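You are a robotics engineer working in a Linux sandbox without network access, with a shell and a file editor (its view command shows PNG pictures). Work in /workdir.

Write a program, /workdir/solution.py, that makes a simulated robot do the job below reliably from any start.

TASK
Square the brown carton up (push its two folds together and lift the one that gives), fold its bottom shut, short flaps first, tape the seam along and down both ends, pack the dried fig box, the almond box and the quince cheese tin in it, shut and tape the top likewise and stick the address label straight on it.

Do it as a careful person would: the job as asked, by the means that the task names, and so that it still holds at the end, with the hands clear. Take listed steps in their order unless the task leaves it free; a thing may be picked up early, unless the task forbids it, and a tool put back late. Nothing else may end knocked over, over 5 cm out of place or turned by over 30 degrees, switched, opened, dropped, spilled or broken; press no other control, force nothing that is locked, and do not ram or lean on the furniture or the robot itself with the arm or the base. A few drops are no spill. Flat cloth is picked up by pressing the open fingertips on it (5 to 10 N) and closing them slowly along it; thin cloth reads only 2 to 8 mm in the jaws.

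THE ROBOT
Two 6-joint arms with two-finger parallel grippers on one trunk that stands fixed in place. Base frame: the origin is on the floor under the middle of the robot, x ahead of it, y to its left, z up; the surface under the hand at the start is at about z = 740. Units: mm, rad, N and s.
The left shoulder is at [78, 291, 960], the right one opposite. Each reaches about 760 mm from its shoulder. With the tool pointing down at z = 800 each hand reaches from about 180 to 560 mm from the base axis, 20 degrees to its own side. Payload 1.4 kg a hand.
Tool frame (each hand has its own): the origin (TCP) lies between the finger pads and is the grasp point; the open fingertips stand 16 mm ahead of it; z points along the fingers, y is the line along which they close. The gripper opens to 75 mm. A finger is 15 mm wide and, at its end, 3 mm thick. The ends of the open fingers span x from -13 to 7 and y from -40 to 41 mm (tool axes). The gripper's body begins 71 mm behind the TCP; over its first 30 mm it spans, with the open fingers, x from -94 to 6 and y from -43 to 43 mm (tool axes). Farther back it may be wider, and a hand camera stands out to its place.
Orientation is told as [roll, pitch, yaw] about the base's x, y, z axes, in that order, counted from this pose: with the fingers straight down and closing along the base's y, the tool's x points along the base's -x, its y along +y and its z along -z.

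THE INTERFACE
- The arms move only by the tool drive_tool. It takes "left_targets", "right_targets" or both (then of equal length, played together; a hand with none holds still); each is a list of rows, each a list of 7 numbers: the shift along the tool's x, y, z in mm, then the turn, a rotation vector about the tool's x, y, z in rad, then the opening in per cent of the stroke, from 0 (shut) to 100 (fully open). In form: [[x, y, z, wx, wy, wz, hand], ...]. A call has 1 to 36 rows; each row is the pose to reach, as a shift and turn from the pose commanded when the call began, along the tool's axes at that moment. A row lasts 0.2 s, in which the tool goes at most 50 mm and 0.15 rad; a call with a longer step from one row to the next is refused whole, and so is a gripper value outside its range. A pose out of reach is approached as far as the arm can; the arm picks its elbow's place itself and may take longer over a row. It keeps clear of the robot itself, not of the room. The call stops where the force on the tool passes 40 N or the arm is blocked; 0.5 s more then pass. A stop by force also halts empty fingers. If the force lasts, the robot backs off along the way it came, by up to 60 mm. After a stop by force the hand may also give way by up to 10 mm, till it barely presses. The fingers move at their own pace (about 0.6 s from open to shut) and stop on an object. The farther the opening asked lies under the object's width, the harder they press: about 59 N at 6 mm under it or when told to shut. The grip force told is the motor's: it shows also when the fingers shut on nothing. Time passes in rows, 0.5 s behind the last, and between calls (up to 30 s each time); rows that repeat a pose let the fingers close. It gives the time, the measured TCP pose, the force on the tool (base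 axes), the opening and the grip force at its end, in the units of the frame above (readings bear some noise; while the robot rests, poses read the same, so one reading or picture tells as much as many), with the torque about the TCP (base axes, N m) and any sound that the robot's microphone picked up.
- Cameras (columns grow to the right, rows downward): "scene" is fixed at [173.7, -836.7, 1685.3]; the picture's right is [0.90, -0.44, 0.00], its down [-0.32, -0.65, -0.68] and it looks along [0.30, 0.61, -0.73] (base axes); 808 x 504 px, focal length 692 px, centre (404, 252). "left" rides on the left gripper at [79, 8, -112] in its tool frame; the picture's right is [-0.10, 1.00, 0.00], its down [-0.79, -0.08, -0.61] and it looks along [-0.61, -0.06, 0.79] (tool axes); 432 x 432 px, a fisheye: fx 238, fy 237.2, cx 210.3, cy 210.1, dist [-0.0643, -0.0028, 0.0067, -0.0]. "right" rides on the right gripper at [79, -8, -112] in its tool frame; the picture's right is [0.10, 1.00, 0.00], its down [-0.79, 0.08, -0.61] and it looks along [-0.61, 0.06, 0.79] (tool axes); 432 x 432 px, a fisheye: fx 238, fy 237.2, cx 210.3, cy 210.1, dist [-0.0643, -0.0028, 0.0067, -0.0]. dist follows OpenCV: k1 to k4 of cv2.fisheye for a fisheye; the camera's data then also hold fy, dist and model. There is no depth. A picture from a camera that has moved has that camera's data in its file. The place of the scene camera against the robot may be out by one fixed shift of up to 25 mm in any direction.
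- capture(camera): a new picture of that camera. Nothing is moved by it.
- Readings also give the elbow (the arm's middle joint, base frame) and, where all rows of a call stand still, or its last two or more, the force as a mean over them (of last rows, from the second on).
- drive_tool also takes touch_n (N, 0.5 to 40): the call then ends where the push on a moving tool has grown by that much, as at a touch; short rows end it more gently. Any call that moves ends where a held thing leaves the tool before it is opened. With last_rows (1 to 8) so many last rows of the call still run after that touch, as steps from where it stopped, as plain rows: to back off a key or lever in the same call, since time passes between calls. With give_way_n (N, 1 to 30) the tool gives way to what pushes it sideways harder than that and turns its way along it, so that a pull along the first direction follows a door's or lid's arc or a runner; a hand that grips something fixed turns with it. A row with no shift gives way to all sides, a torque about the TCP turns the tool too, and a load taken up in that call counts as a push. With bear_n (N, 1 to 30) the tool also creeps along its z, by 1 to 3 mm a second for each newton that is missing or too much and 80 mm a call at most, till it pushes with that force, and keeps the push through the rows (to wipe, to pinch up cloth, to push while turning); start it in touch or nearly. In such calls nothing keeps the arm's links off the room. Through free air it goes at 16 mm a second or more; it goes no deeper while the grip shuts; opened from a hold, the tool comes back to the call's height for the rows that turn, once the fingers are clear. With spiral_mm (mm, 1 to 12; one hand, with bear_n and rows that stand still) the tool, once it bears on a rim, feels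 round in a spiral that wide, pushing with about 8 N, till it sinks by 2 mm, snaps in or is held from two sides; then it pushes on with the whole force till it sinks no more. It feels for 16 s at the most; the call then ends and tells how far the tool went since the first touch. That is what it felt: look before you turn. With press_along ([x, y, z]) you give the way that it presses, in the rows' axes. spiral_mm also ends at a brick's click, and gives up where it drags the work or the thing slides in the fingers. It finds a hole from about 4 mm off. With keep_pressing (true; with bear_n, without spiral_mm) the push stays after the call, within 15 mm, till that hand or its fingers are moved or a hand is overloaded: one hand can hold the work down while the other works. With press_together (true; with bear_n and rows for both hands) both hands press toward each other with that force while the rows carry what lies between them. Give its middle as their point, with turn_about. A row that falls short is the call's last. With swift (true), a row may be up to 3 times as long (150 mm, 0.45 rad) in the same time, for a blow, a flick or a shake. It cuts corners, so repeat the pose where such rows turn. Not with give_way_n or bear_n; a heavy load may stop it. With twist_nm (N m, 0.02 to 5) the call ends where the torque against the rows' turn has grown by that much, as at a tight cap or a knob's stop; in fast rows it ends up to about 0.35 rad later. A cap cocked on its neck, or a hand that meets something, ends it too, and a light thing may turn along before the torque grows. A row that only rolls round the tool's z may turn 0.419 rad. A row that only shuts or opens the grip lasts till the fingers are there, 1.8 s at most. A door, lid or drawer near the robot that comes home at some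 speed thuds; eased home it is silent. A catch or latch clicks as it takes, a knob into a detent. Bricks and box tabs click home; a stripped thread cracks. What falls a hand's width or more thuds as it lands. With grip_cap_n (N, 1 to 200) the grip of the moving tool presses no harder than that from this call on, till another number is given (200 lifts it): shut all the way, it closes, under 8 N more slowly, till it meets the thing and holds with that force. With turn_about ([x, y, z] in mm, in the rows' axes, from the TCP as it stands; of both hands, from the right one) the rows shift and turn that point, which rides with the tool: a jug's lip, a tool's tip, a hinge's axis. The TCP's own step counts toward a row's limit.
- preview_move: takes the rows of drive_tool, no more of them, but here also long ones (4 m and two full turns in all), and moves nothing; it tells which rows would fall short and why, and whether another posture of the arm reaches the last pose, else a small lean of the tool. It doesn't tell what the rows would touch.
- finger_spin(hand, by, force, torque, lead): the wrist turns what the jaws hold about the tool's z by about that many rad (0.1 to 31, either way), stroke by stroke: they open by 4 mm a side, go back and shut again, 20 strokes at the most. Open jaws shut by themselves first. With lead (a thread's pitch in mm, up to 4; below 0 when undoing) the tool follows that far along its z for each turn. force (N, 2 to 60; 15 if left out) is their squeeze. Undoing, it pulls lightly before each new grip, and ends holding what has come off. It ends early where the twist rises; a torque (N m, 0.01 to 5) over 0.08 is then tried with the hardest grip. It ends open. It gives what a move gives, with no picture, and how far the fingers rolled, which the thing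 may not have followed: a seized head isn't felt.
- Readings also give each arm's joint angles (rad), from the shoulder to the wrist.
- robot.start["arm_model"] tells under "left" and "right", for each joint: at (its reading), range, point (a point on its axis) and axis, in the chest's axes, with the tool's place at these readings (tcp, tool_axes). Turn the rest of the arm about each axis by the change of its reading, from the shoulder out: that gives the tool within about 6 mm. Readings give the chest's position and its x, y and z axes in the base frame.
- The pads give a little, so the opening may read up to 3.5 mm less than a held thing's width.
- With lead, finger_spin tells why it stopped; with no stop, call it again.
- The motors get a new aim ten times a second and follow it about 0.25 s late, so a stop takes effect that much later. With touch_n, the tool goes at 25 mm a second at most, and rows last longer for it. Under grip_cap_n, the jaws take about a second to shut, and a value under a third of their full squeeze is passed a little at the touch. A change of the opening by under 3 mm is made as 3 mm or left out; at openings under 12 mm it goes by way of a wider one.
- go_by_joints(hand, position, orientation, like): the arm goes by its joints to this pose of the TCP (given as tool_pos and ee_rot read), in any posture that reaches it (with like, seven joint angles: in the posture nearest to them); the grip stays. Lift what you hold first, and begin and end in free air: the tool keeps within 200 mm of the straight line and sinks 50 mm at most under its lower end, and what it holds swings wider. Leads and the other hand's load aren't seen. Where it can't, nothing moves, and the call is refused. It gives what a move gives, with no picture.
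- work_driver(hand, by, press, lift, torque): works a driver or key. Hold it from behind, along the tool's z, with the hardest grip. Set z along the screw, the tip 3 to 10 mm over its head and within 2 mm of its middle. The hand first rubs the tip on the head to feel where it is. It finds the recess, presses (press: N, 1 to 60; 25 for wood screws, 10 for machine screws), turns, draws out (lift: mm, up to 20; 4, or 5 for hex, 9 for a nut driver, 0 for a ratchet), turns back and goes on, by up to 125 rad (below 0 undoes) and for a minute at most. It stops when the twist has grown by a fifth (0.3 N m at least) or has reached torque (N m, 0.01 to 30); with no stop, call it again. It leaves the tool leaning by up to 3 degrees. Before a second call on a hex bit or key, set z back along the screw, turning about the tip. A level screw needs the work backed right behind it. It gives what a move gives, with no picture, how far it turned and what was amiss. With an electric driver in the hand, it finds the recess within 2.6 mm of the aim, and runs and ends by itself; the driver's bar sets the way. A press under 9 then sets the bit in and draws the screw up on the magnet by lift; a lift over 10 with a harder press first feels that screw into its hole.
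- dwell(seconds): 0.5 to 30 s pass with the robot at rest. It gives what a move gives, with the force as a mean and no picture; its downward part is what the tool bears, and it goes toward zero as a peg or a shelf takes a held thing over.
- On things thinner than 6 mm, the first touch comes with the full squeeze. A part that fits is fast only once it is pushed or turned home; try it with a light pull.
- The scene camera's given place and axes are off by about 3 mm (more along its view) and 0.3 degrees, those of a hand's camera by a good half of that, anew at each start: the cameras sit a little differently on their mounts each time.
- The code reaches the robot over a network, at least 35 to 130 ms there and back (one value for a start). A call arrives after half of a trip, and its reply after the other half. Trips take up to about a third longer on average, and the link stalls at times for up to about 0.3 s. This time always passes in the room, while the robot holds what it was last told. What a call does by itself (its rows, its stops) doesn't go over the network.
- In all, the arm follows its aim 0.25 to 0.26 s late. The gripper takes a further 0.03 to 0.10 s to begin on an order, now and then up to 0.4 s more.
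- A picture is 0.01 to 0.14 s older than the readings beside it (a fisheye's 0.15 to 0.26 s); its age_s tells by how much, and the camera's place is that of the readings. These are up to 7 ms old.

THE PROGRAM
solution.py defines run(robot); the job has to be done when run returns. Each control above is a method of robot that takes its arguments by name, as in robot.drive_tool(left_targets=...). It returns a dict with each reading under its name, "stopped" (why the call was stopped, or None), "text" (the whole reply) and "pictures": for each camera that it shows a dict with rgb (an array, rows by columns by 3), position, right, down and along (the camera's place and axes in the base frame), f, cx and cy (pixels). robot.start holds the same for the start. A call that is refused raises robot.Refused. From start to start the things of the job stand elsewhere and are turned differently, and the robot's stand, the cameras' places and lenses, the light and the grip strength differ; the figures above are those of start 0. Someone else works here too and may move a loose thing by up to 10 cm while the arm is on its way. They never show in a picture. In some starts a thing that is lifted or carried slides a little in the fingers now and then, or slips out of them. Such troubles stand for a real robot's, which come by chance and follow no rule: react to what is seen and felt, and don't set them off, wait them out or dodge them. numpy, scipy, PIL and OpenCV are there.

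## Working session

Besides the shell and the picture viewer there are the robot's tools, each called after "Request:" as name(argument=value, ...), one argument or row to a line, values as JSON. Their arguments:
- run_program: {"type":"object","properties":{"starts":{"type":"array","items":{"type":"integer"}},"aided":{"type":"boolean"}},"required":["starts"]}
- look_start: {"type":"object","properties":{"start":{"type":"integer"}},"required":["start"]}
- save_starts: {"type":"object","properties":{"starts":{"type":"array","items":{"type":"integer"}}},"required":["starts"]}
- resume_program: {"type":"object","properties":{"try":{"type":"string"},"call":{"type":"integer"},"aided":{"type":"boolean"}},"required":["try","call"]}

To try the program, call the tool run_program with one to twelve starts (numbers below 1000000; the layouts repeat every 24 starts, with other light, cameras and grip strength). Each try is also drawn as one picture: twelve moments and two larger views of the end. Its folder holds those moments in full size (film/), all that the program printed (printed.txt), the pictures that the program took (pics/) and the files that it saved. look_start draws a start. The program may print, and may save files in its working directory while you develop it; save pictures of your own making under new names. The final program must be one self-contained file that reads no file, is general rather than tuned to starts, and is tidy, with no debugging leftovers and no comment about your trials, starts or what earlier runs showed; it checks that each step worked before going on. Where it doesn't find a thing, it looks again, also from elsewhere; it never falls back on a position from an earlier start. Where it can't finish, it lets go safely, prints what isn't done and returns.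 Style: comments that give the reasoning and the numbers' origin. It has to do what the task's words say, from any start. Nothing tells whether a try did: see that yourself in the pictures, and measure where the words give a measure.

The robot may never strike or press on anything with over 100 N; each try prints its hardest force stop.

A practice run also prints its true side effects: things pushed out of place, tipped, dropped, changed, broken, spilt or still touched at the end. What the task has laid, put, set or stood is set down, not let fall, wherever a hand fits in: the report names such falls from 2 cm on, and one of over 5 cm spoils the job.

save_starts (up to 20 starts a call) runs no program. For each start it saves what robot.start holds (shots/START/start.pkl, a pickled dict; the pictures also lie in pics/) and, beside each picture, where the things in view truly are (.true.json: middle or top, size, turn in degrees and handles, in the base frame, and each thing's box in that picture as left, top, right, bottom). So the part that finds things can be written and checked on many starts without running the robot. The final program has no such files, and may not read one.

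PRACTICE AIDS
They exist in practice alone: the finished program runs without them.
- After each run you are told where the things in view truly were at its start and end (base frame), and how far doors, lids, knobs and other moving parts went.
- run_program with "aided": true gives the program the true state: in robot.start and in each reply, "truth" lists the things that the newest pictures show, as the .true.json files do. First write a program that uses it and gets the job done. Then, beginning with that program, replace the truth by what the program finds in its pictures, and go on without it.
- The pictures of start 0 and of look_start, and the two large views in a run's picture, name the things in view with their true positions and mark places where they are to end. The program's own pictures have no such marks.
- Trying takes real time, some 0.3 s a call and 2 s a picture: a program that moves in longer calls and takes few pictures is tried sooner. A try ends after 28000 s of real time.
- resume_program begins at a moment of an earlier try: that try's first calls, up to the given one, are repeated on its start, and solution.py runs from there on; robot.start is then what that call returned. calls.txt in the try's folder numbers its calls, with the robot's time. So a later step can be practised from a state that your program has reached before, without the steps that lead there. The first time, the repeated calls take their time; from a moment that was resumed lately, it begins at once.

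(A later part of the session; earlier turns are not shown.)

```bash
cd /workdir && cat src/b_rig.py
```

```text
# ---------------------------------------------------------------- moving the arms

# Measured by reversing each joint in free air: how far it stays behind its command, and its play behind the reading.
DRAG = vec(0.28, 0.62, 0.52, 0.33, 0.48, 0.40) * DEG
PLAY = vec(0.18, 0.03, 0.03, 0.03, 0.06, 0.09) * DEG
STIFFNESS = vec(80, 80, 80, 10, 10, 10)      # N m/rad, from the give under known loads
TIP = vec(-1, 0, 16)                         # middle of the fingertips, tool frame
OPEN = 75.0
STAND = Box((-50, 0, 600), np.eye(3), (450, 1000, 600))     # the plate that carries the arms


def to(p=None, R=None, gap=None, push=None):
    """A waypoint: TCP, tool axes, opening (mm) and the force to press with; None keeps what was."""
    return [p, R, gap, push]


def tip_at(point, R, spot=TIP, gap=None, push=None):
    """The waypoint that puts a spot of the tool (or of what it holds) on a point."""
    return to(point - R @ spot, R, gap, push)


def backed(way, by, gap=None):
    """The waypoint this far back along the fingers."""
    return to(way[0] - by * way[1][:, 2], way[1], gap)


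def camera_axes(data):
    return np.column_stack([data['right'], data['down'], data['along']])


class Arm:
    """What is known of one arm. All poses but `sent` are true ones, with the reading errors taken out."""

    def __init__(self, hand):
        self.hand = hand
        self.offset, self.shift, self.eye = np.zeros(6), np.zeros(3), np.zeros(6)     # joints, base, camera mount
        self.fixing = None              # the camera's place and axes in the tool frame, as told
        self.wood = (0.3, 0.6, 85)      # the table's redness, yellowness and brightness in this hand's camera
        self.sense = np.zeros(6)        # the way each joint last moved, -1 to 1
        self.trim = np.zeros(6)         # what is left of the following error
        self.gap, self.push, self.spot = OPEN, np.zeros(3), TIP
        self.load = None                # weight (N) and its place in the tool frame
        self.holding = self.held = None     # a held thing's name, and balls that cover it
        self.grip = None                # the hand's pose in that thing's frame
        self.width = None               # the opening on a held thing
        self.aim = self.sent = None
        self.unsure = False             # a stop has left the robot's command only roughly known

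    def empty(self):
        self.load = self.holding = self.held = self.width = None
        self.spot = TIP

    def joints(self, p, R):
        return ik(self.hand, p - self.shift, R)[0]

    def pose(self, q):
        p, R = fk(self.hand, q)
        return p + self.shift, R

    def reach(self, p, R, push=None):
        """Margin (rad) to the joints' ends. They hold for the command, and so with the lead for a push."""
        q, margin = ik(self.hand, p - self.shift, R)
        if np.min(margin) < -0.1:
            return -1.0
        q = q - self.offset
        if push is not None:
            q = q + joint_torque(self.hand, q, push, self.spot) / STIFFNESS
        return float(np.min(ik(self.hand, *fk(self.hand, q))[1]))

    def balls(self, q, gap=None):
        gap = self.gap if gap is None else gap
        centres, radii = arm_balls(self.hand, q, max(gap, self.width or 0), self.held)
        return centres + self.shift, radii

    def told(self, way):
        """A waypoint as the robot gets it, with the lead for its push. Its guard between the arms goes by that."""
        q = self.joints(way[0], way[1])
        return to(*self.pose(q + joint_torque(self.hand, q, way[3], self.spot) / STIFFNESS))

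    def lead(self, q, sense, push):
        """How far the command has to lie beyond a true posture: reading error, friction, load and wanted push."""
        torque = joint_torque(self.hand, q, push, self.spot)
        if self.load is not None:
            torque = torque + joint_torque(self.hand, q, self.load[0] * Z, self.load[1])
        return (DRAG + PLAY) * sense + torque / STIFFNESS + self.trim - self.offset


class Rig:
    """Both arms, driven in true poses, and the things that free moves keep away from."""

    def __init__(self, robot):
        self.robot, self.reply = robot, robot.start
        self.carton, self.table, self.things = None, None, {}
        self.arm = {h: Arm(h) for h in HANDS}
        self.rng = np.random.default_rng(0)
        for h in HANDS:
            self.arm[h].sent = self.arm[h].aim = p, R = self.read(h)
            self.arm[h].fixing = (self.reply['pictures'][h]['position'] - p) @ R, R.T @ camera_axes(self.reply['pictures'][h])

    def read(self, hand):
        roll, pitch, yaw = self.reply[hand + '_ee_rot']
        return vec(*self.reply[hand + '_tool_pos']), Rz(yaw) @ Ry(pitch) @ Rx(roll) @ DOWN

    def posture(self, hand):
        arm = self.arm[hand]
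        return ik(hand, *self.read(hand))[0] + arm.offset - PLAY * arm.sense

    def at(self, hand):
        return self.arm[hand].pose(self.posture(hand))

    def point(self, hand, spot=TIP):
        p, R = self.at(hand)
        return p + R @ spot

    def miss(self, hand):
        """How far the hand's spot stands from its aim. A push that meets nothing takes it 3 mm a newton too far."""
        arm = self.arm[hand]
        return self.point(hand, arm.spot) - arm.aim[0] - arm.aim[1] @ arm.spot

    def opening(self, hand):
        return self.reply[hand + '_grip_width']

    def wait(self, seconds):
        self.reply = self.robot.dwell(seconds=seconds)

    def check_grip(self, hand, what):
        """The pads give, so a held thing reads up to 3.5 mm narrower than it is."""
        if not -min(6, 0.8 * self.arm[hand].width) < self.opening(hand) - self.arm[hand].width < 5:
            raise Retry(f'the {what} is not in the {hand} hand')

    def grip(self, hand, gap, cap=200):
        self.reply = self.robot.drive_tool(**{hand + '_targets': [[0, 0, 0, 0, 0, 0, gap / OPEN * 100]]},
                                           grip_cap_n=cap)
        self.arm[hand].gap = gap

    def steps(self, ways, speed, turn):
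        """Cuts the waypoints of one or both hands into rows that keep in step."""
        rows = {h: [] for h in ways}
        last = {h: [*self.arm[h].aim, self.arm[h].gap, self.arm[h].push] for h in ways}
        for i in range(max(map(len, ways.values()))):
            goal = {h: [old if new is None else new for new, old in zip(w[min(i, len(w) - 1)], last[h])]
                    for h, w in ways.items()}
            spin = {h: rotvec(last[h][1].T @ goal[h][1]) for h in ways}
            n = max(int(np.ceil(max(norm(goal[h][0] - last[h][0]) / speed, norm(spin[h]) / turn,
                                    norm(goal[h][3] - last[h][3]) / 2, 1) - 1e-6)) for h in ways)
            for h in ways:
                a, b = last[h], goal[h]
                rows[h] += [(a[0] + (b[0] - a[0]) * t, a[1] @ rot(spin[h] * t), b[2], a[3] + (b[3] - a[3]) * t)
                            for t in np.arange(1, n + 1) / n]
            last = goal
        return rows

    def go(self, left=None, right=None, speed=25, turn=0.1, hold=0):
        """Straight moves through the waypoints; speed (mm) and turn (rad) are per row."""
        ways = {h: w for h, w in zip(HANDS, (left, right)) if w is not None}
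        rows = self.steps(ways, speed, turn)
        self.play({h: r + r[-1:] * hold for h, r in rows.items()})

    def move(self, hand, *ways, **options):
        self.go(**{hand: list(ways)}, **options)

    def shift(self, hand, by, **options):
        self.move(hand, to(self.arm[hand].aim[0] + by), **options)

    def commands(self, rows):
        """Each row with the pose to send for it. Where the lead makes a step too long for a row, it is halved."""
        plan = {h: [] for h in rows}
        state = {h: (self.arm[h].joints(*self.arm[h].aim), self.arm[h].sense, ik(h, *self.arm[h].sent)[0])
                 for h in rows}
        for i in range(len(next(iter(rows.values())))):
            new, parts = {}, 1
            for h, (before, sense, sent) in state.items():
                q = self.arm[h].joints(*rows[h][i][:2])
                sense = np.clip(sense + (q - before) / (0.15 * DEG), -1, 1)
                new[h] = q, sense, q + self.arm[h].lead(q, sense, rows[h][i][3])
                (p0, R0), (p1, R1) = fk(h, sent), fk(h, new[h][2])
                parts = max(parts, int(np.ceil(max(norm(p1 - p0) / 47, norm(rotvec(R0.T @ R1)) / 0.125))))
            for h in rows:
                plan[h] += [(*fk(h, q), new[h][1], rows[h][i]) for q in np.linspace(state[h][2], new[h][2], parts + 1)[1:]]
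            state = new
        return plan

    def play(self, rows):
        """Sends the rows. A stop ends the step, but for the robot's notice that something has left an empty hand."""
        plan = self.commands(rows)
        while all(plan.values()):
            targets = {}
            for h in plan:
                p0, R0 = self.arm[h].sent
                targets[h] = np.array([[*R0.T @ (p - p0), *rotvec(R0.T @ R), row[2] / OPEN * 100]
                                       for p, R, _, row in plan[h][:36]])
            # A call ends before it has turned by 1.9 rad, where rotation vectors stop adding up well.
            turned = np.max([np.linalg.norm(t[:, 3:6], axis=1) for t in targets.values()], 0)
            count = int(np.argmax(np.r_[turned, 9] > 1.9))
            self.reply = self.robot.drive_tool(**{h + '_targets': t[:count].tolist() for h, t in targets.items()})
            short = [str(text) for key, text in self.reply.items() if 'out of reach' in key]
            stopped = self.reply['stopped'] or ' '.join(short)
            row = re.search(r'row (\d+)', stopped)
            last = (min(int(row.group(1)), count) if row else count) - 1
            for h in plan:
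                arm = self.arm[h]
                start = plan[h][last - 1][:2] if last else arm.sent
                p, R, arm.sense, row = plan[h][last]
                arm.sent, arm.aim, (arm.gap, arm.push) = (p, R), row[:2], row[2:]
                if stopped:
                    self.after_stop(h, start, 'measured one' in stopped)
                plan[h] = plan[h][min(last + 1, len(plan[h]) - 1) if stopped else count:]
            if 'left the tool' in stopped and not any(self.arm[h].width for h in plan):
                return self.play({h: [entry[3] for entry in plan[h]] for h in plan})
            if stopped:
                raise Retry(stopped)

    def after_stop(self, hand, start, reset):
        """A stop leaves the command on the row's line as far as the tool got, or puts it on the measured pose."""
        arm, (p, R) = self.arm[hand], self.read(hand)
        arm.unsure = True
        if reset:
            arm.sent, arm.push = (p, R), np.zeros(3)
        else:
            line, spin = arm.sent[0] - start[0], rotvec(start[1].T @ arm.sent[1])
            got = ((p - start[0]) @ line + 9e4 * rotvec(start[1].T @ R) @ spin) / max(line @ line + 9e4 * spin @ spin, 1e-9)
            arm.sent = start[0] + line * got, start[1] @ rot(spin * np.clip(got, 0, 1))
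        q = ik(hand, *arm.sent)[0]
        arm.aim = arm.pose(q - arm.lead(q + arm.offset, arm.sense, arm.push))

    def feel(self, hand):
        """The force with which the hand's spot presses, from how far the soft joints stay behind their aim."""
        arm, q = self.arm[hand], self.posture(hand)
        levers = np.array([joint_torque(hand, q, axis, arm.spot) for axis in (X, Y, Z)]).T / STIFFNESS[:, None]
        return arm.push + np.linalg.lstsq(levers, arm.joints(*arm.aim) - q, rcond=None)[0]

    def settle(self, hand):
        """In free air: takes out what is left of the following error."""
        arm = self.arm[hand]
        arm.trim = np.clip(arm.trim + arm.joints(*arm.aim) - self.posture(hand), -0.1, 0.1)
        self.move(hand, to(), hold=1)

    def anchor(self, hand):
        """In free air: sets the robot's command to a known pose, as all rows count from it."""
        arm = self.arm[hand]
        self.reply = self.robot.go_by_joints(hand=hand, position=arm.sent[0].tolist(), like=self.reply[hand + '_joint angles'],
                                             orientation=Rotation.from_matrix(arm.sent[1] @ DOWN).as_euler('xyz').tolist())
        arm.unsure = False

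    # -- free moves

    def room(self, without=()):
        """The boxes of the carton's boards and of all things on the table, but for the named ones."""
        without = [*without, *(arm.holding for arm in self.arm.values())]
        boxes = [box for name, box in self.things.items() if name not in without]
        return boxes + (self.carton.boxes(without) if self.carton else [])

    def clearance(self, hand, q, boxes, gap=None, other=True):
        """For each posture, the least gap to the table, the stand, the boxes and the other arm."""
        centres, radii = self.arm[hand].balls(q, gap)
        gaps = [centres[..., 2] - radii - TABLE] + [b.distance(centres) - radii for b in boxes]
        least = np.minimum(np.min(gaps, 0).min(-1), (STAND.distance(centres - self.arm[hand].shift) - radii)[..., :-2].min(-1))
        if other:
            mate = self.arm[OTHER[hand]]
            c, r = mate.balls(mate.joints(*mate.aim))
            d2 = (centres ** 2).sum(-1)[..., None] + (c ** 2).sum(-1) - 2 * centres @ c.T
            # The robot itself refuses rows that bring these balls within some 20 mm.
            least = np.minimum(least, (np.sqrt(np.maximum(d2, 0)) - r - radii[:, None]).min((-1, -2)) - 20)
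        return least

    def judge(self, hand, ways, boxes, gap=None, other=True):
        """Least joint margin (rad) and least gap (mm) over a list of waypoints."""
        p, R = np.array([w[0] for w in ways]), np.array([w[1] for w in ways])
        arm = self.arm[hand]
        reach = arm.reach(p, R, np.array([NOTHING if w[3] is None else w[3] for w in ways]))
        if reach < 0:
            return reach, -1e3
        return reach, float(self.clearance(hand, arm.joints(p, R), boxes, gap, other).min())

    def choose(self, hand, options, plan, boxes, gap=None, room=8, other=True):
        """The option whose waypoints leave 0.15 rad at the joints and `room` mm around the arm, or come nearest.

        Each option begins with its cost, in shares of these margins; `plan` makes the waypoints of the rest.
        Returns the share that is reached, and the option.
        """
        best = -np.inf, -np.inf, None
        for cost, *option in sorted(options, key=lambda o: o[0]):
            if 1 - cost <= best[0]:
                break
            reach, clear = self.judge(hand, plan(*option), boxes, gap, other)
            share = min(reach / 0.15, clear / room, 1)
            if share - cost > best[0]:
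                best = share - cost, share, option
        return best[1:]

    def route(self, hand, goal, gap):
        """A path in joint space that keeps 20 mm off everything, or less close to its two ends."""
        arm, boxes = self.arm[hand], self.room()
        start = arm.joints(*arm.aim)
        ends = [(q, float(self.clearance(hand, q, boxes, gap))) for q in (start, goal)]
        reach = min(0.03, arm.reach(*arm.aim) - 1e-3, arm.reach(*arm.pose(goal)) - 1e-3)

        def free(a, b):
            q = np.linspace(a, b, int(np.abs(b - a).max() / 0.03) + 2)
            need = np.min([np.full(len(q), 20.0)] + [c - 1 + 15 * np.abs(q - e).max(1) for e, c in ends], 0)
            p, R = arm.pose(q)
            return (np.abs(arm.joints(p, R) - q).max() < 1e-3 and arm.reach(p, R) >= reach
                    and bool((self.clearance(hand, q, boxes, gap) >= need).all()))

        if free(start, goal):
            return [start, goal]
        # Two trees grow toward each other (RRT-connect); the path is then cut short.
        trees = [[(start, None)], [(goal, None)]]
        low, high = np.minimum(start, goal) - 0.7, np.maximum(start, goal) + 0.7
        for attempt in range(2500):
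            mine, theirs = trees[attempt % 2], trees[1 - attempt % 2]
            wish = self.rng.uniform(np.maximum(low, RANGE[:, 0]), np.minimum(high, RANGE[:, 1]))
            near = min(mine, key=lambda node: norm(node[0] - wish))
            new = near[0] + (wish - near[0]) * min(1, self.rng.uniform(0.08, 0.6) / norm(wish - near[0]))
            if not free(near[0], new):
                continue
            mine.append((new, near))
            meet = min(theirs, key=lambda node: norm(node[0] - new))
            if free(new, meet[0]):
                break
        else:
            raise GiveUp(f'the {hand} arm finds no free way')
        halves = []
        for node in ((mine[-1], meet) if attempt % 2 == 0 else (meet, mine[-1])):
            halves.append([])
            while node:
                halves[-1].append(node[0])
                node = node[1]
        path = halves[0][::-1] + halves[1]
        for _ in range(40):
            i, j = sorted(self.rng.integers(0, len(path) - 1, 2))
            a, b = (path[k] + (path[k + 1] - path[k]) * self.rng.random() for k in (i, j))
            if i < j and free(a, b):
                path = path[:i + 1] + [a, b] + path[j + 1:]
        return path

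    def travel(self, hand, way, pace=1.0):
        """Takes one hand to a waypoint through free air."""
        arm = self.arm[hand]
        gap = arm.gap if way[2] is None else way[2]
        if arm.reach(way[0], way[1]) < 0.02:
            raise GiveUp(f'the {hand} arm cannot reach {np.round(way[0])}')
        if arm.unsure:
            self.anchor(hand)
        arm.trim = np.zeros(6)
        path = self.route(hand, arm.joints(way[0], way[1]), max(gap, arm.gap))
        fine = np.vstack([np.linspace(a, b, 40) for a, b in zip(path, path[1:])])
        p, R = arm.pose(fine)
        turn = np.linalg.norm(Rotation.from_matrix(np.swapaxes(R[:-1], 1, 2) @ R[1:]).as_rotvec(), axis=1)
        # Rows of 36 mm or 0.11 rad leave room for the lead under the call's limits; the ends are eased.
        cost = np.r_[0, np.cumsum(np.maximum(np.linalg.norm(np.diff(p, axis=0), axis=1) / 36, turn / 0.11))] / pace
        share = np.r_[0.5, np.ones(max(int(np.ceil(cost[-1] - 1.1)), 0)), 0.6]
        marks = np.cumsum(share) / share.sum() * cost[-1]
        p, R = arm.pose(np.column_stack([np.interp(marks, cost, column) for column in fine.T]))
        self.play({hand: [(a, b, gap, NOTHING) for a, b in zip(p, R)]})

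    def come(self, hand, way):
        """Travels to a waypoint and comes to rest exactly there."""
        self.travel(hand, way)
        self.settle(hand)

    def rest(self, *hands):
        """Takes the hands to their own sides, above all things and out of each other's way."""
        for hand in hands:
            place = vec(310, 330 * SIDE[hand], 985)
            if norm(self.arm[hand].aim[0] - place) > 30:
                self.travel(hand, to(place, DOWN, self.arm[hand].gap if self.arm[hand].width else OPEN))

    def back_off(self, hand):
        """After trouble: stops pressing, lets go of any flap, and takes the straight way out that has most room."""
        arm = self.arm[hand]
        if arm.width and self.opening(hand) < arm.width - 8:
            if arm.holding in self.things:        # it has slipped out, and is looked for under the hand first
                thing = self.things[arm.holding]
                below = self.point(hand, arm.load[1])
                self.things[arm.holding] = thing.at(vec(*below[:2], thing.p[2]), thing.yaw)
            arm.empty()
        elif arm.width and not arm.holding:
            arm.empty()
            self.grip(hand, 35)
        arm.trim, (p, R) = np.zeros(6), self.at(hand)
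        ways = [[to(p + unit(d) * far, R) for far in (15, 35, 60)]
                for d in [Z, -R[:, 2]] + [lift * Z + level(a) for lift in (0.3, 1.5) for a in np.arange(8) * np.pi / 4]]
        room = lambda way: sum(min(self.judge(hand, [w], self.room())[1], 30) for w in way)
        if self.clearance(hand, self.posture(hand), self.room()) < 15 or arm.push.any():
            self.move(hand, to(push=NOTHING), max(ways, key=room)[-1], speed=10)


def persistent(step):
    """Lets a step begin again when it meets trouble. Each step starts from what was last seen."""
    @wraps(step)
    def tries(rig, *args):
        for _ in range(5):
            try:
                return step(rig, *args)
            except Retry as trouble:
                last = trouble
                recover(rig)
        raise GiveUp(str(last))
    return tries


def recover(rig):
    for hand in HANDS * 2:
        try:
            rig.back_off(hand)
        except Retry:
            pass              # a hand that is stopped again gets its second turn
```

```bash
cd /workdir && cat src/c_model.py src/d_eye.py
```

```text
# ---------------------------------------------------------------- the carton

# Measured in the pictures: length and width, the board, the flaps, and their creases' heights from the middle.
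LONG, SHORT, BOARD, FLAP = 210.0, 150.0, 3.6, 75.0
CREASE = {'near': 55.5, 'left': 52.0, 'far': 55.5, 'right': 52.0}
WALLS = tuple(CREASE)
UP, LOW = 1, -1               # the two ends
SQUARE, FLAT = np.pi / 2, 2 * DEG
LID = 55.5 + BOARD / 2        # from the middle to the outside of the shut long flaps
RIM = 55.5 + FLAP             # from the middle to the edge of the open long flaps


class Carton:
    """Twelve boards. Its axes are the base's when it stands with its long side to the robot; p is its middle.

    skew is the angle at which the far wall has risen over the near one; flaps count inward from open.
    """

    def __init__(self, p, R, skew=SQUARE, flaps=None):
        self.p, self.R, self.skew = np.array(p, float), R, skew
        self.flaps = dict(flaps or {(e, w): 0.0 for e in (UP, LOW) for w in WALLS})

    def but(self, **change):
        return Carton(**{**self.__dict__, **change})

    def moved(self, xy, yaw):
        """The same carton, standing elsewhere."""
        return self.but(p=vec(*xy, self.p[2]), R=Rz(yaw))

    @property
    def yaw(self):
        return heading(self.R[:, 1]) - np.pi / 2

    def levelled(self):
        """The same carton resting truly on the table, as it does whatever a picture makes it seem."""
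        up = self.R[:, abs(self.R[2]).argmax()]
        c = self.but(R=rot(np.cross(up * np.sign(up[2]), Z)) @ self.R)
        return c.but(p=c.p + Z * (TABLE - min(box.corners()[:, 2].min() for box in c.boxes())))

    def place(self, x, y, z):
        return self.p + self.R @ vec(x, y, z)

    def wall(self, name):
        """Middle, direction along it (leftward or away), outward normal and length of a wall."""
        rise = vec(np.sin(self.skew), -np.cos(self.skew), 0)
        sign = 1 if name in ('far', 'left') else -1
        if name in ('near', 'far'):
            middle, along, out, length = rise * SHORT / 2, Y, X, LONG
        else:
            middle, along, out, length = Y * LONG / 2, rise, np.cross(Z, rise), SHORT
        return self.p + self.R @ (middle + out * BOARD / 2) * sign, self.R @ along, self.R @ out * sign, length

    def on_flap(self, name, angle, radius, lift=0.0, end=UP):
        """A point at this radius from the crease, `lift` off the flap's outer face, with the flap at this angle."""
        middle, _, out, _ = self.wall(name)
        up, c, s = self.R[:, 2] * end, np.cos(angle), np.sin(angle)
        return middle + up * CREASE[name] + (up * c - out * s) * radius + (out * c + up * s) * (lift + BOARD / 2)

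    def panels(self):
        """The boards as boxes: first axis away from the carton's middle, second along the wall."""
        boxes = {}
        for name in WALLS:
            middle, along, out, length = self.wall(name)
            boxes[name] = Box(middle, np.column_stack([self.R[:, 2], along, out]), (2 * CREASE[name], length, BOARD))
            for end in (UP, LOW):
                up, c, s = self.R[:, 2] * end, np.cos(self.flaps[end, name]), np.sin(self.flaps[end, name])
                R = np.column_stack([up * c - out * s, along, out * c + up * s])
                boxes[end, name] = Box(middle + up * CREASE[name] + R[:, 0] * FLAP / 2, R, (FLAP, length - 6, BOARD))
        return boxes

    def boxes(self, without=()):
        return [box for name, box in self.panels().items() if name not in without]

    def bent(self, name, angle):
        return self.but(flaps={**self.flaps, (UP, name): angle})


def standing(xy, yaw, shut_below):
    """A square carton with its upper end open, on its shut bottom or on the edges of its open flaps."""
    flaps = {(e, w): SQUARE * (e == LOW and shut_below) for e in (UP, LOW) for w in WALLS}
    return Carton(vec(*xy, TABLE + (LID if shut_below else RIM)), Rz(yaw), SQUARE, flaps)


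# ---------------------------------------------------------------- pictures

BINS = 12                     # directions that edges are sorted by


class Picture:
    """A hand camera's picture. p and R are the camera's true place and its axes (right, down, along)."""

    def __init__(self, data, arm, reading, balls):
        self.data, self.arm, self.hand, self.reading, self.known = data, arm, arm.hand, reading, {}
        self.p, self.R = p, R = self.place(arm.offset, arm.shift, arm.eye)
        light = cv2.GaussianBlur(data['rgb'].astype(np.float32), (0, 0), 0.8)
        red, green, blue = np.moveaxis(np.log(light + 6), -1, 0)
        self.tone = np.log(light.mean(2) + 12)
        self.redness, self.yellowness, self.bright = red - green, green - blue, light.max(2)
        # What the arms hide, and the corners beyond the lens's circle, are left out.
        hidden = np.zeros(self.tone.shape, np.uint8)
        for centre, uv, radius in zip(balls[0] - p, self.project(balls[0]), balls[1]):
            if centre @ R[:, 2] > 0.35 * norm(centre) and norm(centre) > 1.5 * radius + 20:
                cv2.circle(hidden, tuple(uv.astype(int).tolist()), int(data['f'] * (1.3 * radius + 1.5) / norm(centre) + 1), 1, -1)
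        v, u = np.indices(hidden.shape)
        self.free = ((cv2.morphologyEx(hidden, cv2.MORPH_CLOSE, np.ones((15, 15))) == 0)
                     & (np.hypot(u - data['cx'], v - data['cy']) < 232))
        self.free[:3] = self.free[-3:] = self.free[:, :3] = self.free[:, -3:] = False

    def place(self, offset, shift, eye):
        """The camera's pose if the joints, the arm's base and the camera's mount are out by this much."""
        p, R = fk(self.hand, self.reading + offset)
        return p + shift + R @ (self.arm.fixing[0] + eye[:3]), R @ rot(eye[3:]) @ self.arm.fixing[1]

    def bend(self, angle):
        return angle * np.polyval([*self.data['dist'][::-1], 1], angle * angle)

    def project(self, points):
        v, d = (points - self.p) @ self.R, self.data
        aside = np.maximum(np.hypot(v[..., 0], v[..., 1]), 1e-6)
        scale = self.bend(np.arctan2(aside, v[..., 2])) / aside
        return v[..., :2] * scale[..., None] * (d['f'], d['fy']) + (d['cx'], d['cy'])

    def onto(self, uv, height):
        """Where the pixels' rays meet a level plane."""
        d, angles = self.data, np.linspace(0, 1.5, 300)
        xy = (uv - vec(d['cx'], d['cy'])) / (d['f'], d['fy'])
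        aside = np.maximum(np.linalg.norm(xy, axis=-1, keepdims=True), 1e-9)
        angle = np.interp(aside, self.bend(angles), angles)
        rays = np.concatenate([xy / aside * np.sin(angle), np.cos(angle)], -1) @ self.R.T
        return self.p + rays * (height - self.p[2]) / np.minimum(rays[..., 2:], -0.05)

    def pixels(self, uv):
        return tuple(np.clip((uv[..., i] + 0.5).astype(int), 0, self.free.shape[1 - i] - 1) for i in (1, 0))

    def shows(self, points):
        return self.free[self.pixels(self.project(points))]

    def mask(self, colour):
        """The limits lie midway between the things' colours under many lights; the browns go by the table's own."""
        a, b = self.redness, self.yellowness
        red, yellow, bright = self.arm.wood
        gain = self.bright / bright
        return self.free & {
            'brown': lambda: (a > 0.05) & (a < 0.62) & (b > 0.17),
            'wood': lambda: (a > 0.55 * red) & (b > 0.4 * yellow),
            'card': lambda: (a > 0.45 * red) & (a < red) & (b > 0.5 * yellow) & (b < 0.92 * yellow) & (gain > 1.35),
            'yellow': lambda: (a > 0.05) & (a < red + 0.04) & (b > 0.8 * yellow) & (gain > 1.85),
            'green': lambda: (a < -0.03) & (b > 0.3),
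            'purple': lambda: (a > 0.15) & (b < -0.15),
            'red': lambda: (a > 0.62) & (b > -0.1) & (b < a - 0.2),
            'white': lambda: (a > -0.2) & (a < 0.55 * red) & (b > -0.2) & (b < 0.5 * yellow) & (gain > 1.15)}[colour]()

    def table_colour(self):
        """In a view of the table, the wood is the darker part of what is brown."""
        brown = self.mask('brown')
        low, high = np.percentile(self.bright[brown], (15, 45)) if brown.any() else (0, 0)
        wood = brown & (self.bright >= low) & (self.bright <= high)
        return [np.median(layer[wood]) for layer in (self.redness, self.yellowness, self.bright)] if wood.any() else self.arm.wood

    def blobs(self, colour):
        """Outlines of the patches of one colour, the largest first."""
        mask = cv2.morphologyEx(self.mask(colour).astype(np.uint8), cv2.MORPH_CLOSE, np.ones((3, 3)))
        outlines = cv2.findContours(mask, cv2.RETR_EXTERNAL, cv2.CHAIN_APPROX_NONE)[0]
        return sorted((o for o in outlines if cv2.contourArea(o) > 60), key=cv2.contourArea, reverse=True)

    def edges(self, colour):
        """The edge points beside a colour, and for each direction and pixel the nearest of them."""
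        if colour not in self.known:
            self.known[colour] = self.find_edges(colour)
        return self.known[colour]

    def find_edges(self, colour):
        layers = [self.tone] + [0.7 * cv2.GaussianBlur(c, (0, 0), 0.7) for c in (self.redness, 0.5 * self.yellowness)]
        slopes = np.array([[cv2.Sobel(c, cv2.CV_32F, i, 1 - i) / 8 for c in layers] for i in (1, 0)])
        du, dv = np.take_along_axis(slopes, np.hypot(*slopes).argmax(0)[None, None], 1)[:, 0]
        steep = np.hypot(du, dv)
        grain = max(float(np.median(steep[self.mask('brown') | (steep == steep.min())])), 0.005)
        ridge = cv2.Canny((du * 2e4).astype(np.int16), (dv * 2e4).astype(np.int16), 4e4 * grain, 7e4 * grain, L2gradient=True)
        if colour in ('brown', 'yellow'):
            beside = cv2.dilate(self.mask(colour).astype(np.uint8), np.ones((5, 5)))
        else:                 # only the patches' outlines count, not the print on them
            beside = cv2.drawContours(np.zeros_like(ridge), self.blobs(colour), -1, 1, 4)
        v, u = np.nonzero((ridge > 0) & (beside > 0) & self.free)
        across = np.column_stack([du[v, u], dv[v, u]]) / steep[v, u, None]
        before, after = (ndimage.map_coordinates(steep, [v + s * across[:, 1], u + s * across[:, 0]], order=1) for s in (-1, 1))
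        peak = np.clip((after - before) / np.maximum(4 * steep[v, u] - 2 * (before + after), 1e-6), -0.7, 0.7)
        spots = np.vstack([(-1e3, -1e3), np.column_stack([u, v]) + across * peak[:, None]])
        nearest = np.zeros((BINS,) + ridge.shape, np.int32)
        for k in range(BINS):
            members = np.nonzero(abs(wrap(np.arctan2(across[:, 1], across[:, 0]) - k * np.pi / BINS, np.pi)) < 0.33)[0]
            sheet = np.ones_like(ridge)
            sheet[v[members], u[members]] = 0
            labels = cv2.distanceTransformWithLabels(sheet, cv2.DIST_L2, 5, labelType=cv2.DIST_LABEL_PIXEL)[1]
            nearest[k] = np.r_[0, members + 1][labels]
        return spots, nearest

    def misses(self, colour, uv, normal):
        """From each pixel to the nearest edge of its direction: the way across the edge, and the squared distance."""
        spots, nearest = self.edges(colour)
        bins = np.round(np.arctan2(normal[..., 1], normal[..., 0]) * BINS / np.pi).astype(int) % BINS
        way = spots[nearest[(bins, *self.pixels(uv))]] - uv
        across = way[..., 0] * normal[..., 0] + way[..., 1] * normal[..., 1]
        return across, 0.85 * across ** 2 + 0.15 * (way[..., 0] ** 2 + way[..., 1] ** 2)

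    def trace(self, points, tangents):
        """Pixels of edge points, the edges' normals there, and weights that are less for foreshortened edges."""
        uv = self.project(points)
        step = self.project(points + 0.1 * tangents) - uv
        length = np.maximum(np.hypot(step[..., 0], step[..., 1]), 1e-9)
        return uv, step[..., ::-1] * (-1, 1) / length[..., None], np.minimum(length * 2, 1) * self.free[self.pixels(uv)]


def cast(origin, rays, boxes):
    """How far each ray goes till it meets a box, and that face's normal."""
    far, normal = np.full(len(rays), 1e4), np.zeros_like(rays)
    for box in boxes:
        o, d = (origin - box.centre) @ box.R, rays @ box.R + 1e-12
        enter = -o / d - box.half / abs(d)
        t = enter.max(1)
        hit = np.nonzero((t < (-o / d + box.half / abs(d)).min(1)) & (t > 0) & (t < far))[0]
        far[hit], normal[hit] = t[hit], box.R.T[enter[hit].argmax(1)]
    return far, normal


def visible(picture, colour, points, tangents, solids):
    """Which edge points show: those on the outline, and on the carton also where faces meet or overlap."""
    seen = picture.shows(points)
    if not solids:
        return seen
    index = np.nonzero(seen)[0]
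    sight = points[index] - picture.p
    aside = np.cross(sight, tangents[index])
    aside *= 0.5 / np.maximum(np.linalg.norm(aside, axis=1, keepdims=True), 1e-9)
    reach = np.linalg.norm(sight, axis=1)
    (a, face_a), (b, face_b) = (cast(picture.p, (sight + s * aside) / reach[:, None], solids) for s in (1, -1))
    edge = (abs((face_a * face_b).sum(1)) < 0.97) | (abs(a - b) > 5) if colour == 'brown' else abs(a - b) > 1e3
    seen[index] = edge & (abs(np.minimum(a, b) - reach) < 2) | (np.minimum(a, b) > 5e3)
    return seen


def box_shape(boxes):
    """A shape is its edge points, the steps between them, and the solids that hide some of them."""
    points, tangents = [], []
    for box in boxes:
        for axis in np.nonzero(box.half > 5)[0]:
            count = int(box.half[axis] / 3.5)
            ends = box.half * np.roll([(0, 1, 1), (0, 1, -1), (0, -1, 1), (0, -1, -1)], axis, 1) @ box.R.T
            step = box.R[:, axis] * 2 * box.half[axis] / count
            points.append((box.centre + ends[:, None] + np.outer(np.arange(count) + (1 - count) / 2, step)).reshape(-1, 3))
            tangents.append(np.broadcast_to(step, (4 * count, 3)))
    return np.vstack(points), np.vstack(tangents), boxes


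def sweep(picture, colour, shape, pivot, reach, turn, step, count=3):
    """The best few shifts on the table and turns about the pivot, of a grid that goes this far each way."""
    points, tangents, solids = shape
    seen = np.nonzero(visible(picture, colour, points, tangents, solids) | ~picture.shows(points) & (reach > 60))[0]
    seen = seen[::len(seen) // 90 + 1]
    points, tangents = points[seen] - pivot, tangents[seen]
    if len(seen) < 5:
        return [np.zeros(3)]
    line = np.arange(-(reach // step), reach // step + 1) * step
    shifts = np.array([(x, y, 0) for x in line for y in line])
    yaws = np.linspace(-turn, turn, 2 * int(turn * np.linalg.norm(points[:, :2], axis=1).mean() / step / 1.4) + 1)
    blur = 0.6 * step * picture.data['f'] / norm(pivot - picture.p)
    scores = []
    for yaw in yaws * (len(yaws) > 1):
        uv, normal, weight = picture.trace(pivot + points @ Rz(yaw).T + shifts[:, None], tangents @ Rz(yaw).T)
        scores.append((weight * (np.exp(-picture.misses(colour, uv, normal)[1] / (2 * blur ** 2)) - 0.25)).sum(1))
    scores = np.reshape(scores, (len(yaws), len(line), len(line)))
    peaks = np.argwhere(scores == ndimage.maximum_filter(scores, 3))
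    peaks = peaks[np.argsort(-scores[tuple(peaks.T)])[:count]]
    return [vec(line[i], line[j], yaws[k] * (len(yaws) > 1)) for k, i, j in peaks]


def refine(picture, colour, shape, x, spread, blur=4.0, tries=6):
    """Fits the numbers x of shape(x) to the picture's edges; spread is how far each may well be off.

    Returns them with their covariance, the length of edge that was matched, and its share of all that should show.
    """
    x, spread, rng = np.array(x, float), np.asarray(spread, float), np.random.default_rng(0)
    moved = np.zeros(len(x))
    for blurs, count in ((np.geomspace(blur, 0.9, 7), tries), ((1.2, 0.9, 0.7, 0.7), 1)):
        points, tangents, solids = shape(x + moved * spread)
        seen = visible(picture, colour, points, tangents, solids)
        uv, normal, weight = picture.trace(points[seen], tangents[seen])
        slope = np.stack([picture.project(shape(x + (moved + e) * spread)[0][seen]) - uv
                          for e in np.eye(len(x)) * 0.01], -1) * 100
        pull = np.einsum('ni,nik->nk', normal, slope)
        # The boards' double edges can be mistaken for each other, so several nearby guesses are followed down.
        stiffness = np.maximum(np.sqrt((pull ** 2 * weight[:, None]).sum(0) / max(weight.sum(), 1)), 1e-9)
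        steps = rng.normal(size=(count, len(x))) * np.minimum(0.6, blur / 2 / stiffness) * (np.arange(count) > 0)[:, None]
        for width in blurs:
            across, miss = picture.misses(colour, uv + np.einsum('nik,ck->cni', slope, steps), normal)
            match = weight * np.exp(-miss / (2 * width ** 2))
            trust = match / (8 * width ** 2)              # neighbouring points do not err independently
            normals = np.einsum('cn,nj,nk->cjk', trust, pull, pull, optimize=True) + np.eye(len(x))
            steps = steps + np.linalg.solve(normals, ((trust * across) @ pull - moved - steps)[..., None])[..., 0]
        best = np.argmax(match.sum(1) / 8 - ((moved + steps) ** 2).sum(1) / 2)
        moved = moved + steps[best]
    matched = float(weight @ (miss[best] < 1.5))
    return Fit(x + moved * spread, np.linalg.inv(normals[best]) * np.outer(spread, spread), matched,
               matched / max(weight.sum(), 1))


class Fit:
    def __init__(self, x, covariance, matched, share):
        self.x, self.covariance, self.matched, self.share = x, covariance, matched, share
        self.score = matched * (1 - 0.3 / max(share, 1e-3))      # three edge points in ten match by chance
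```

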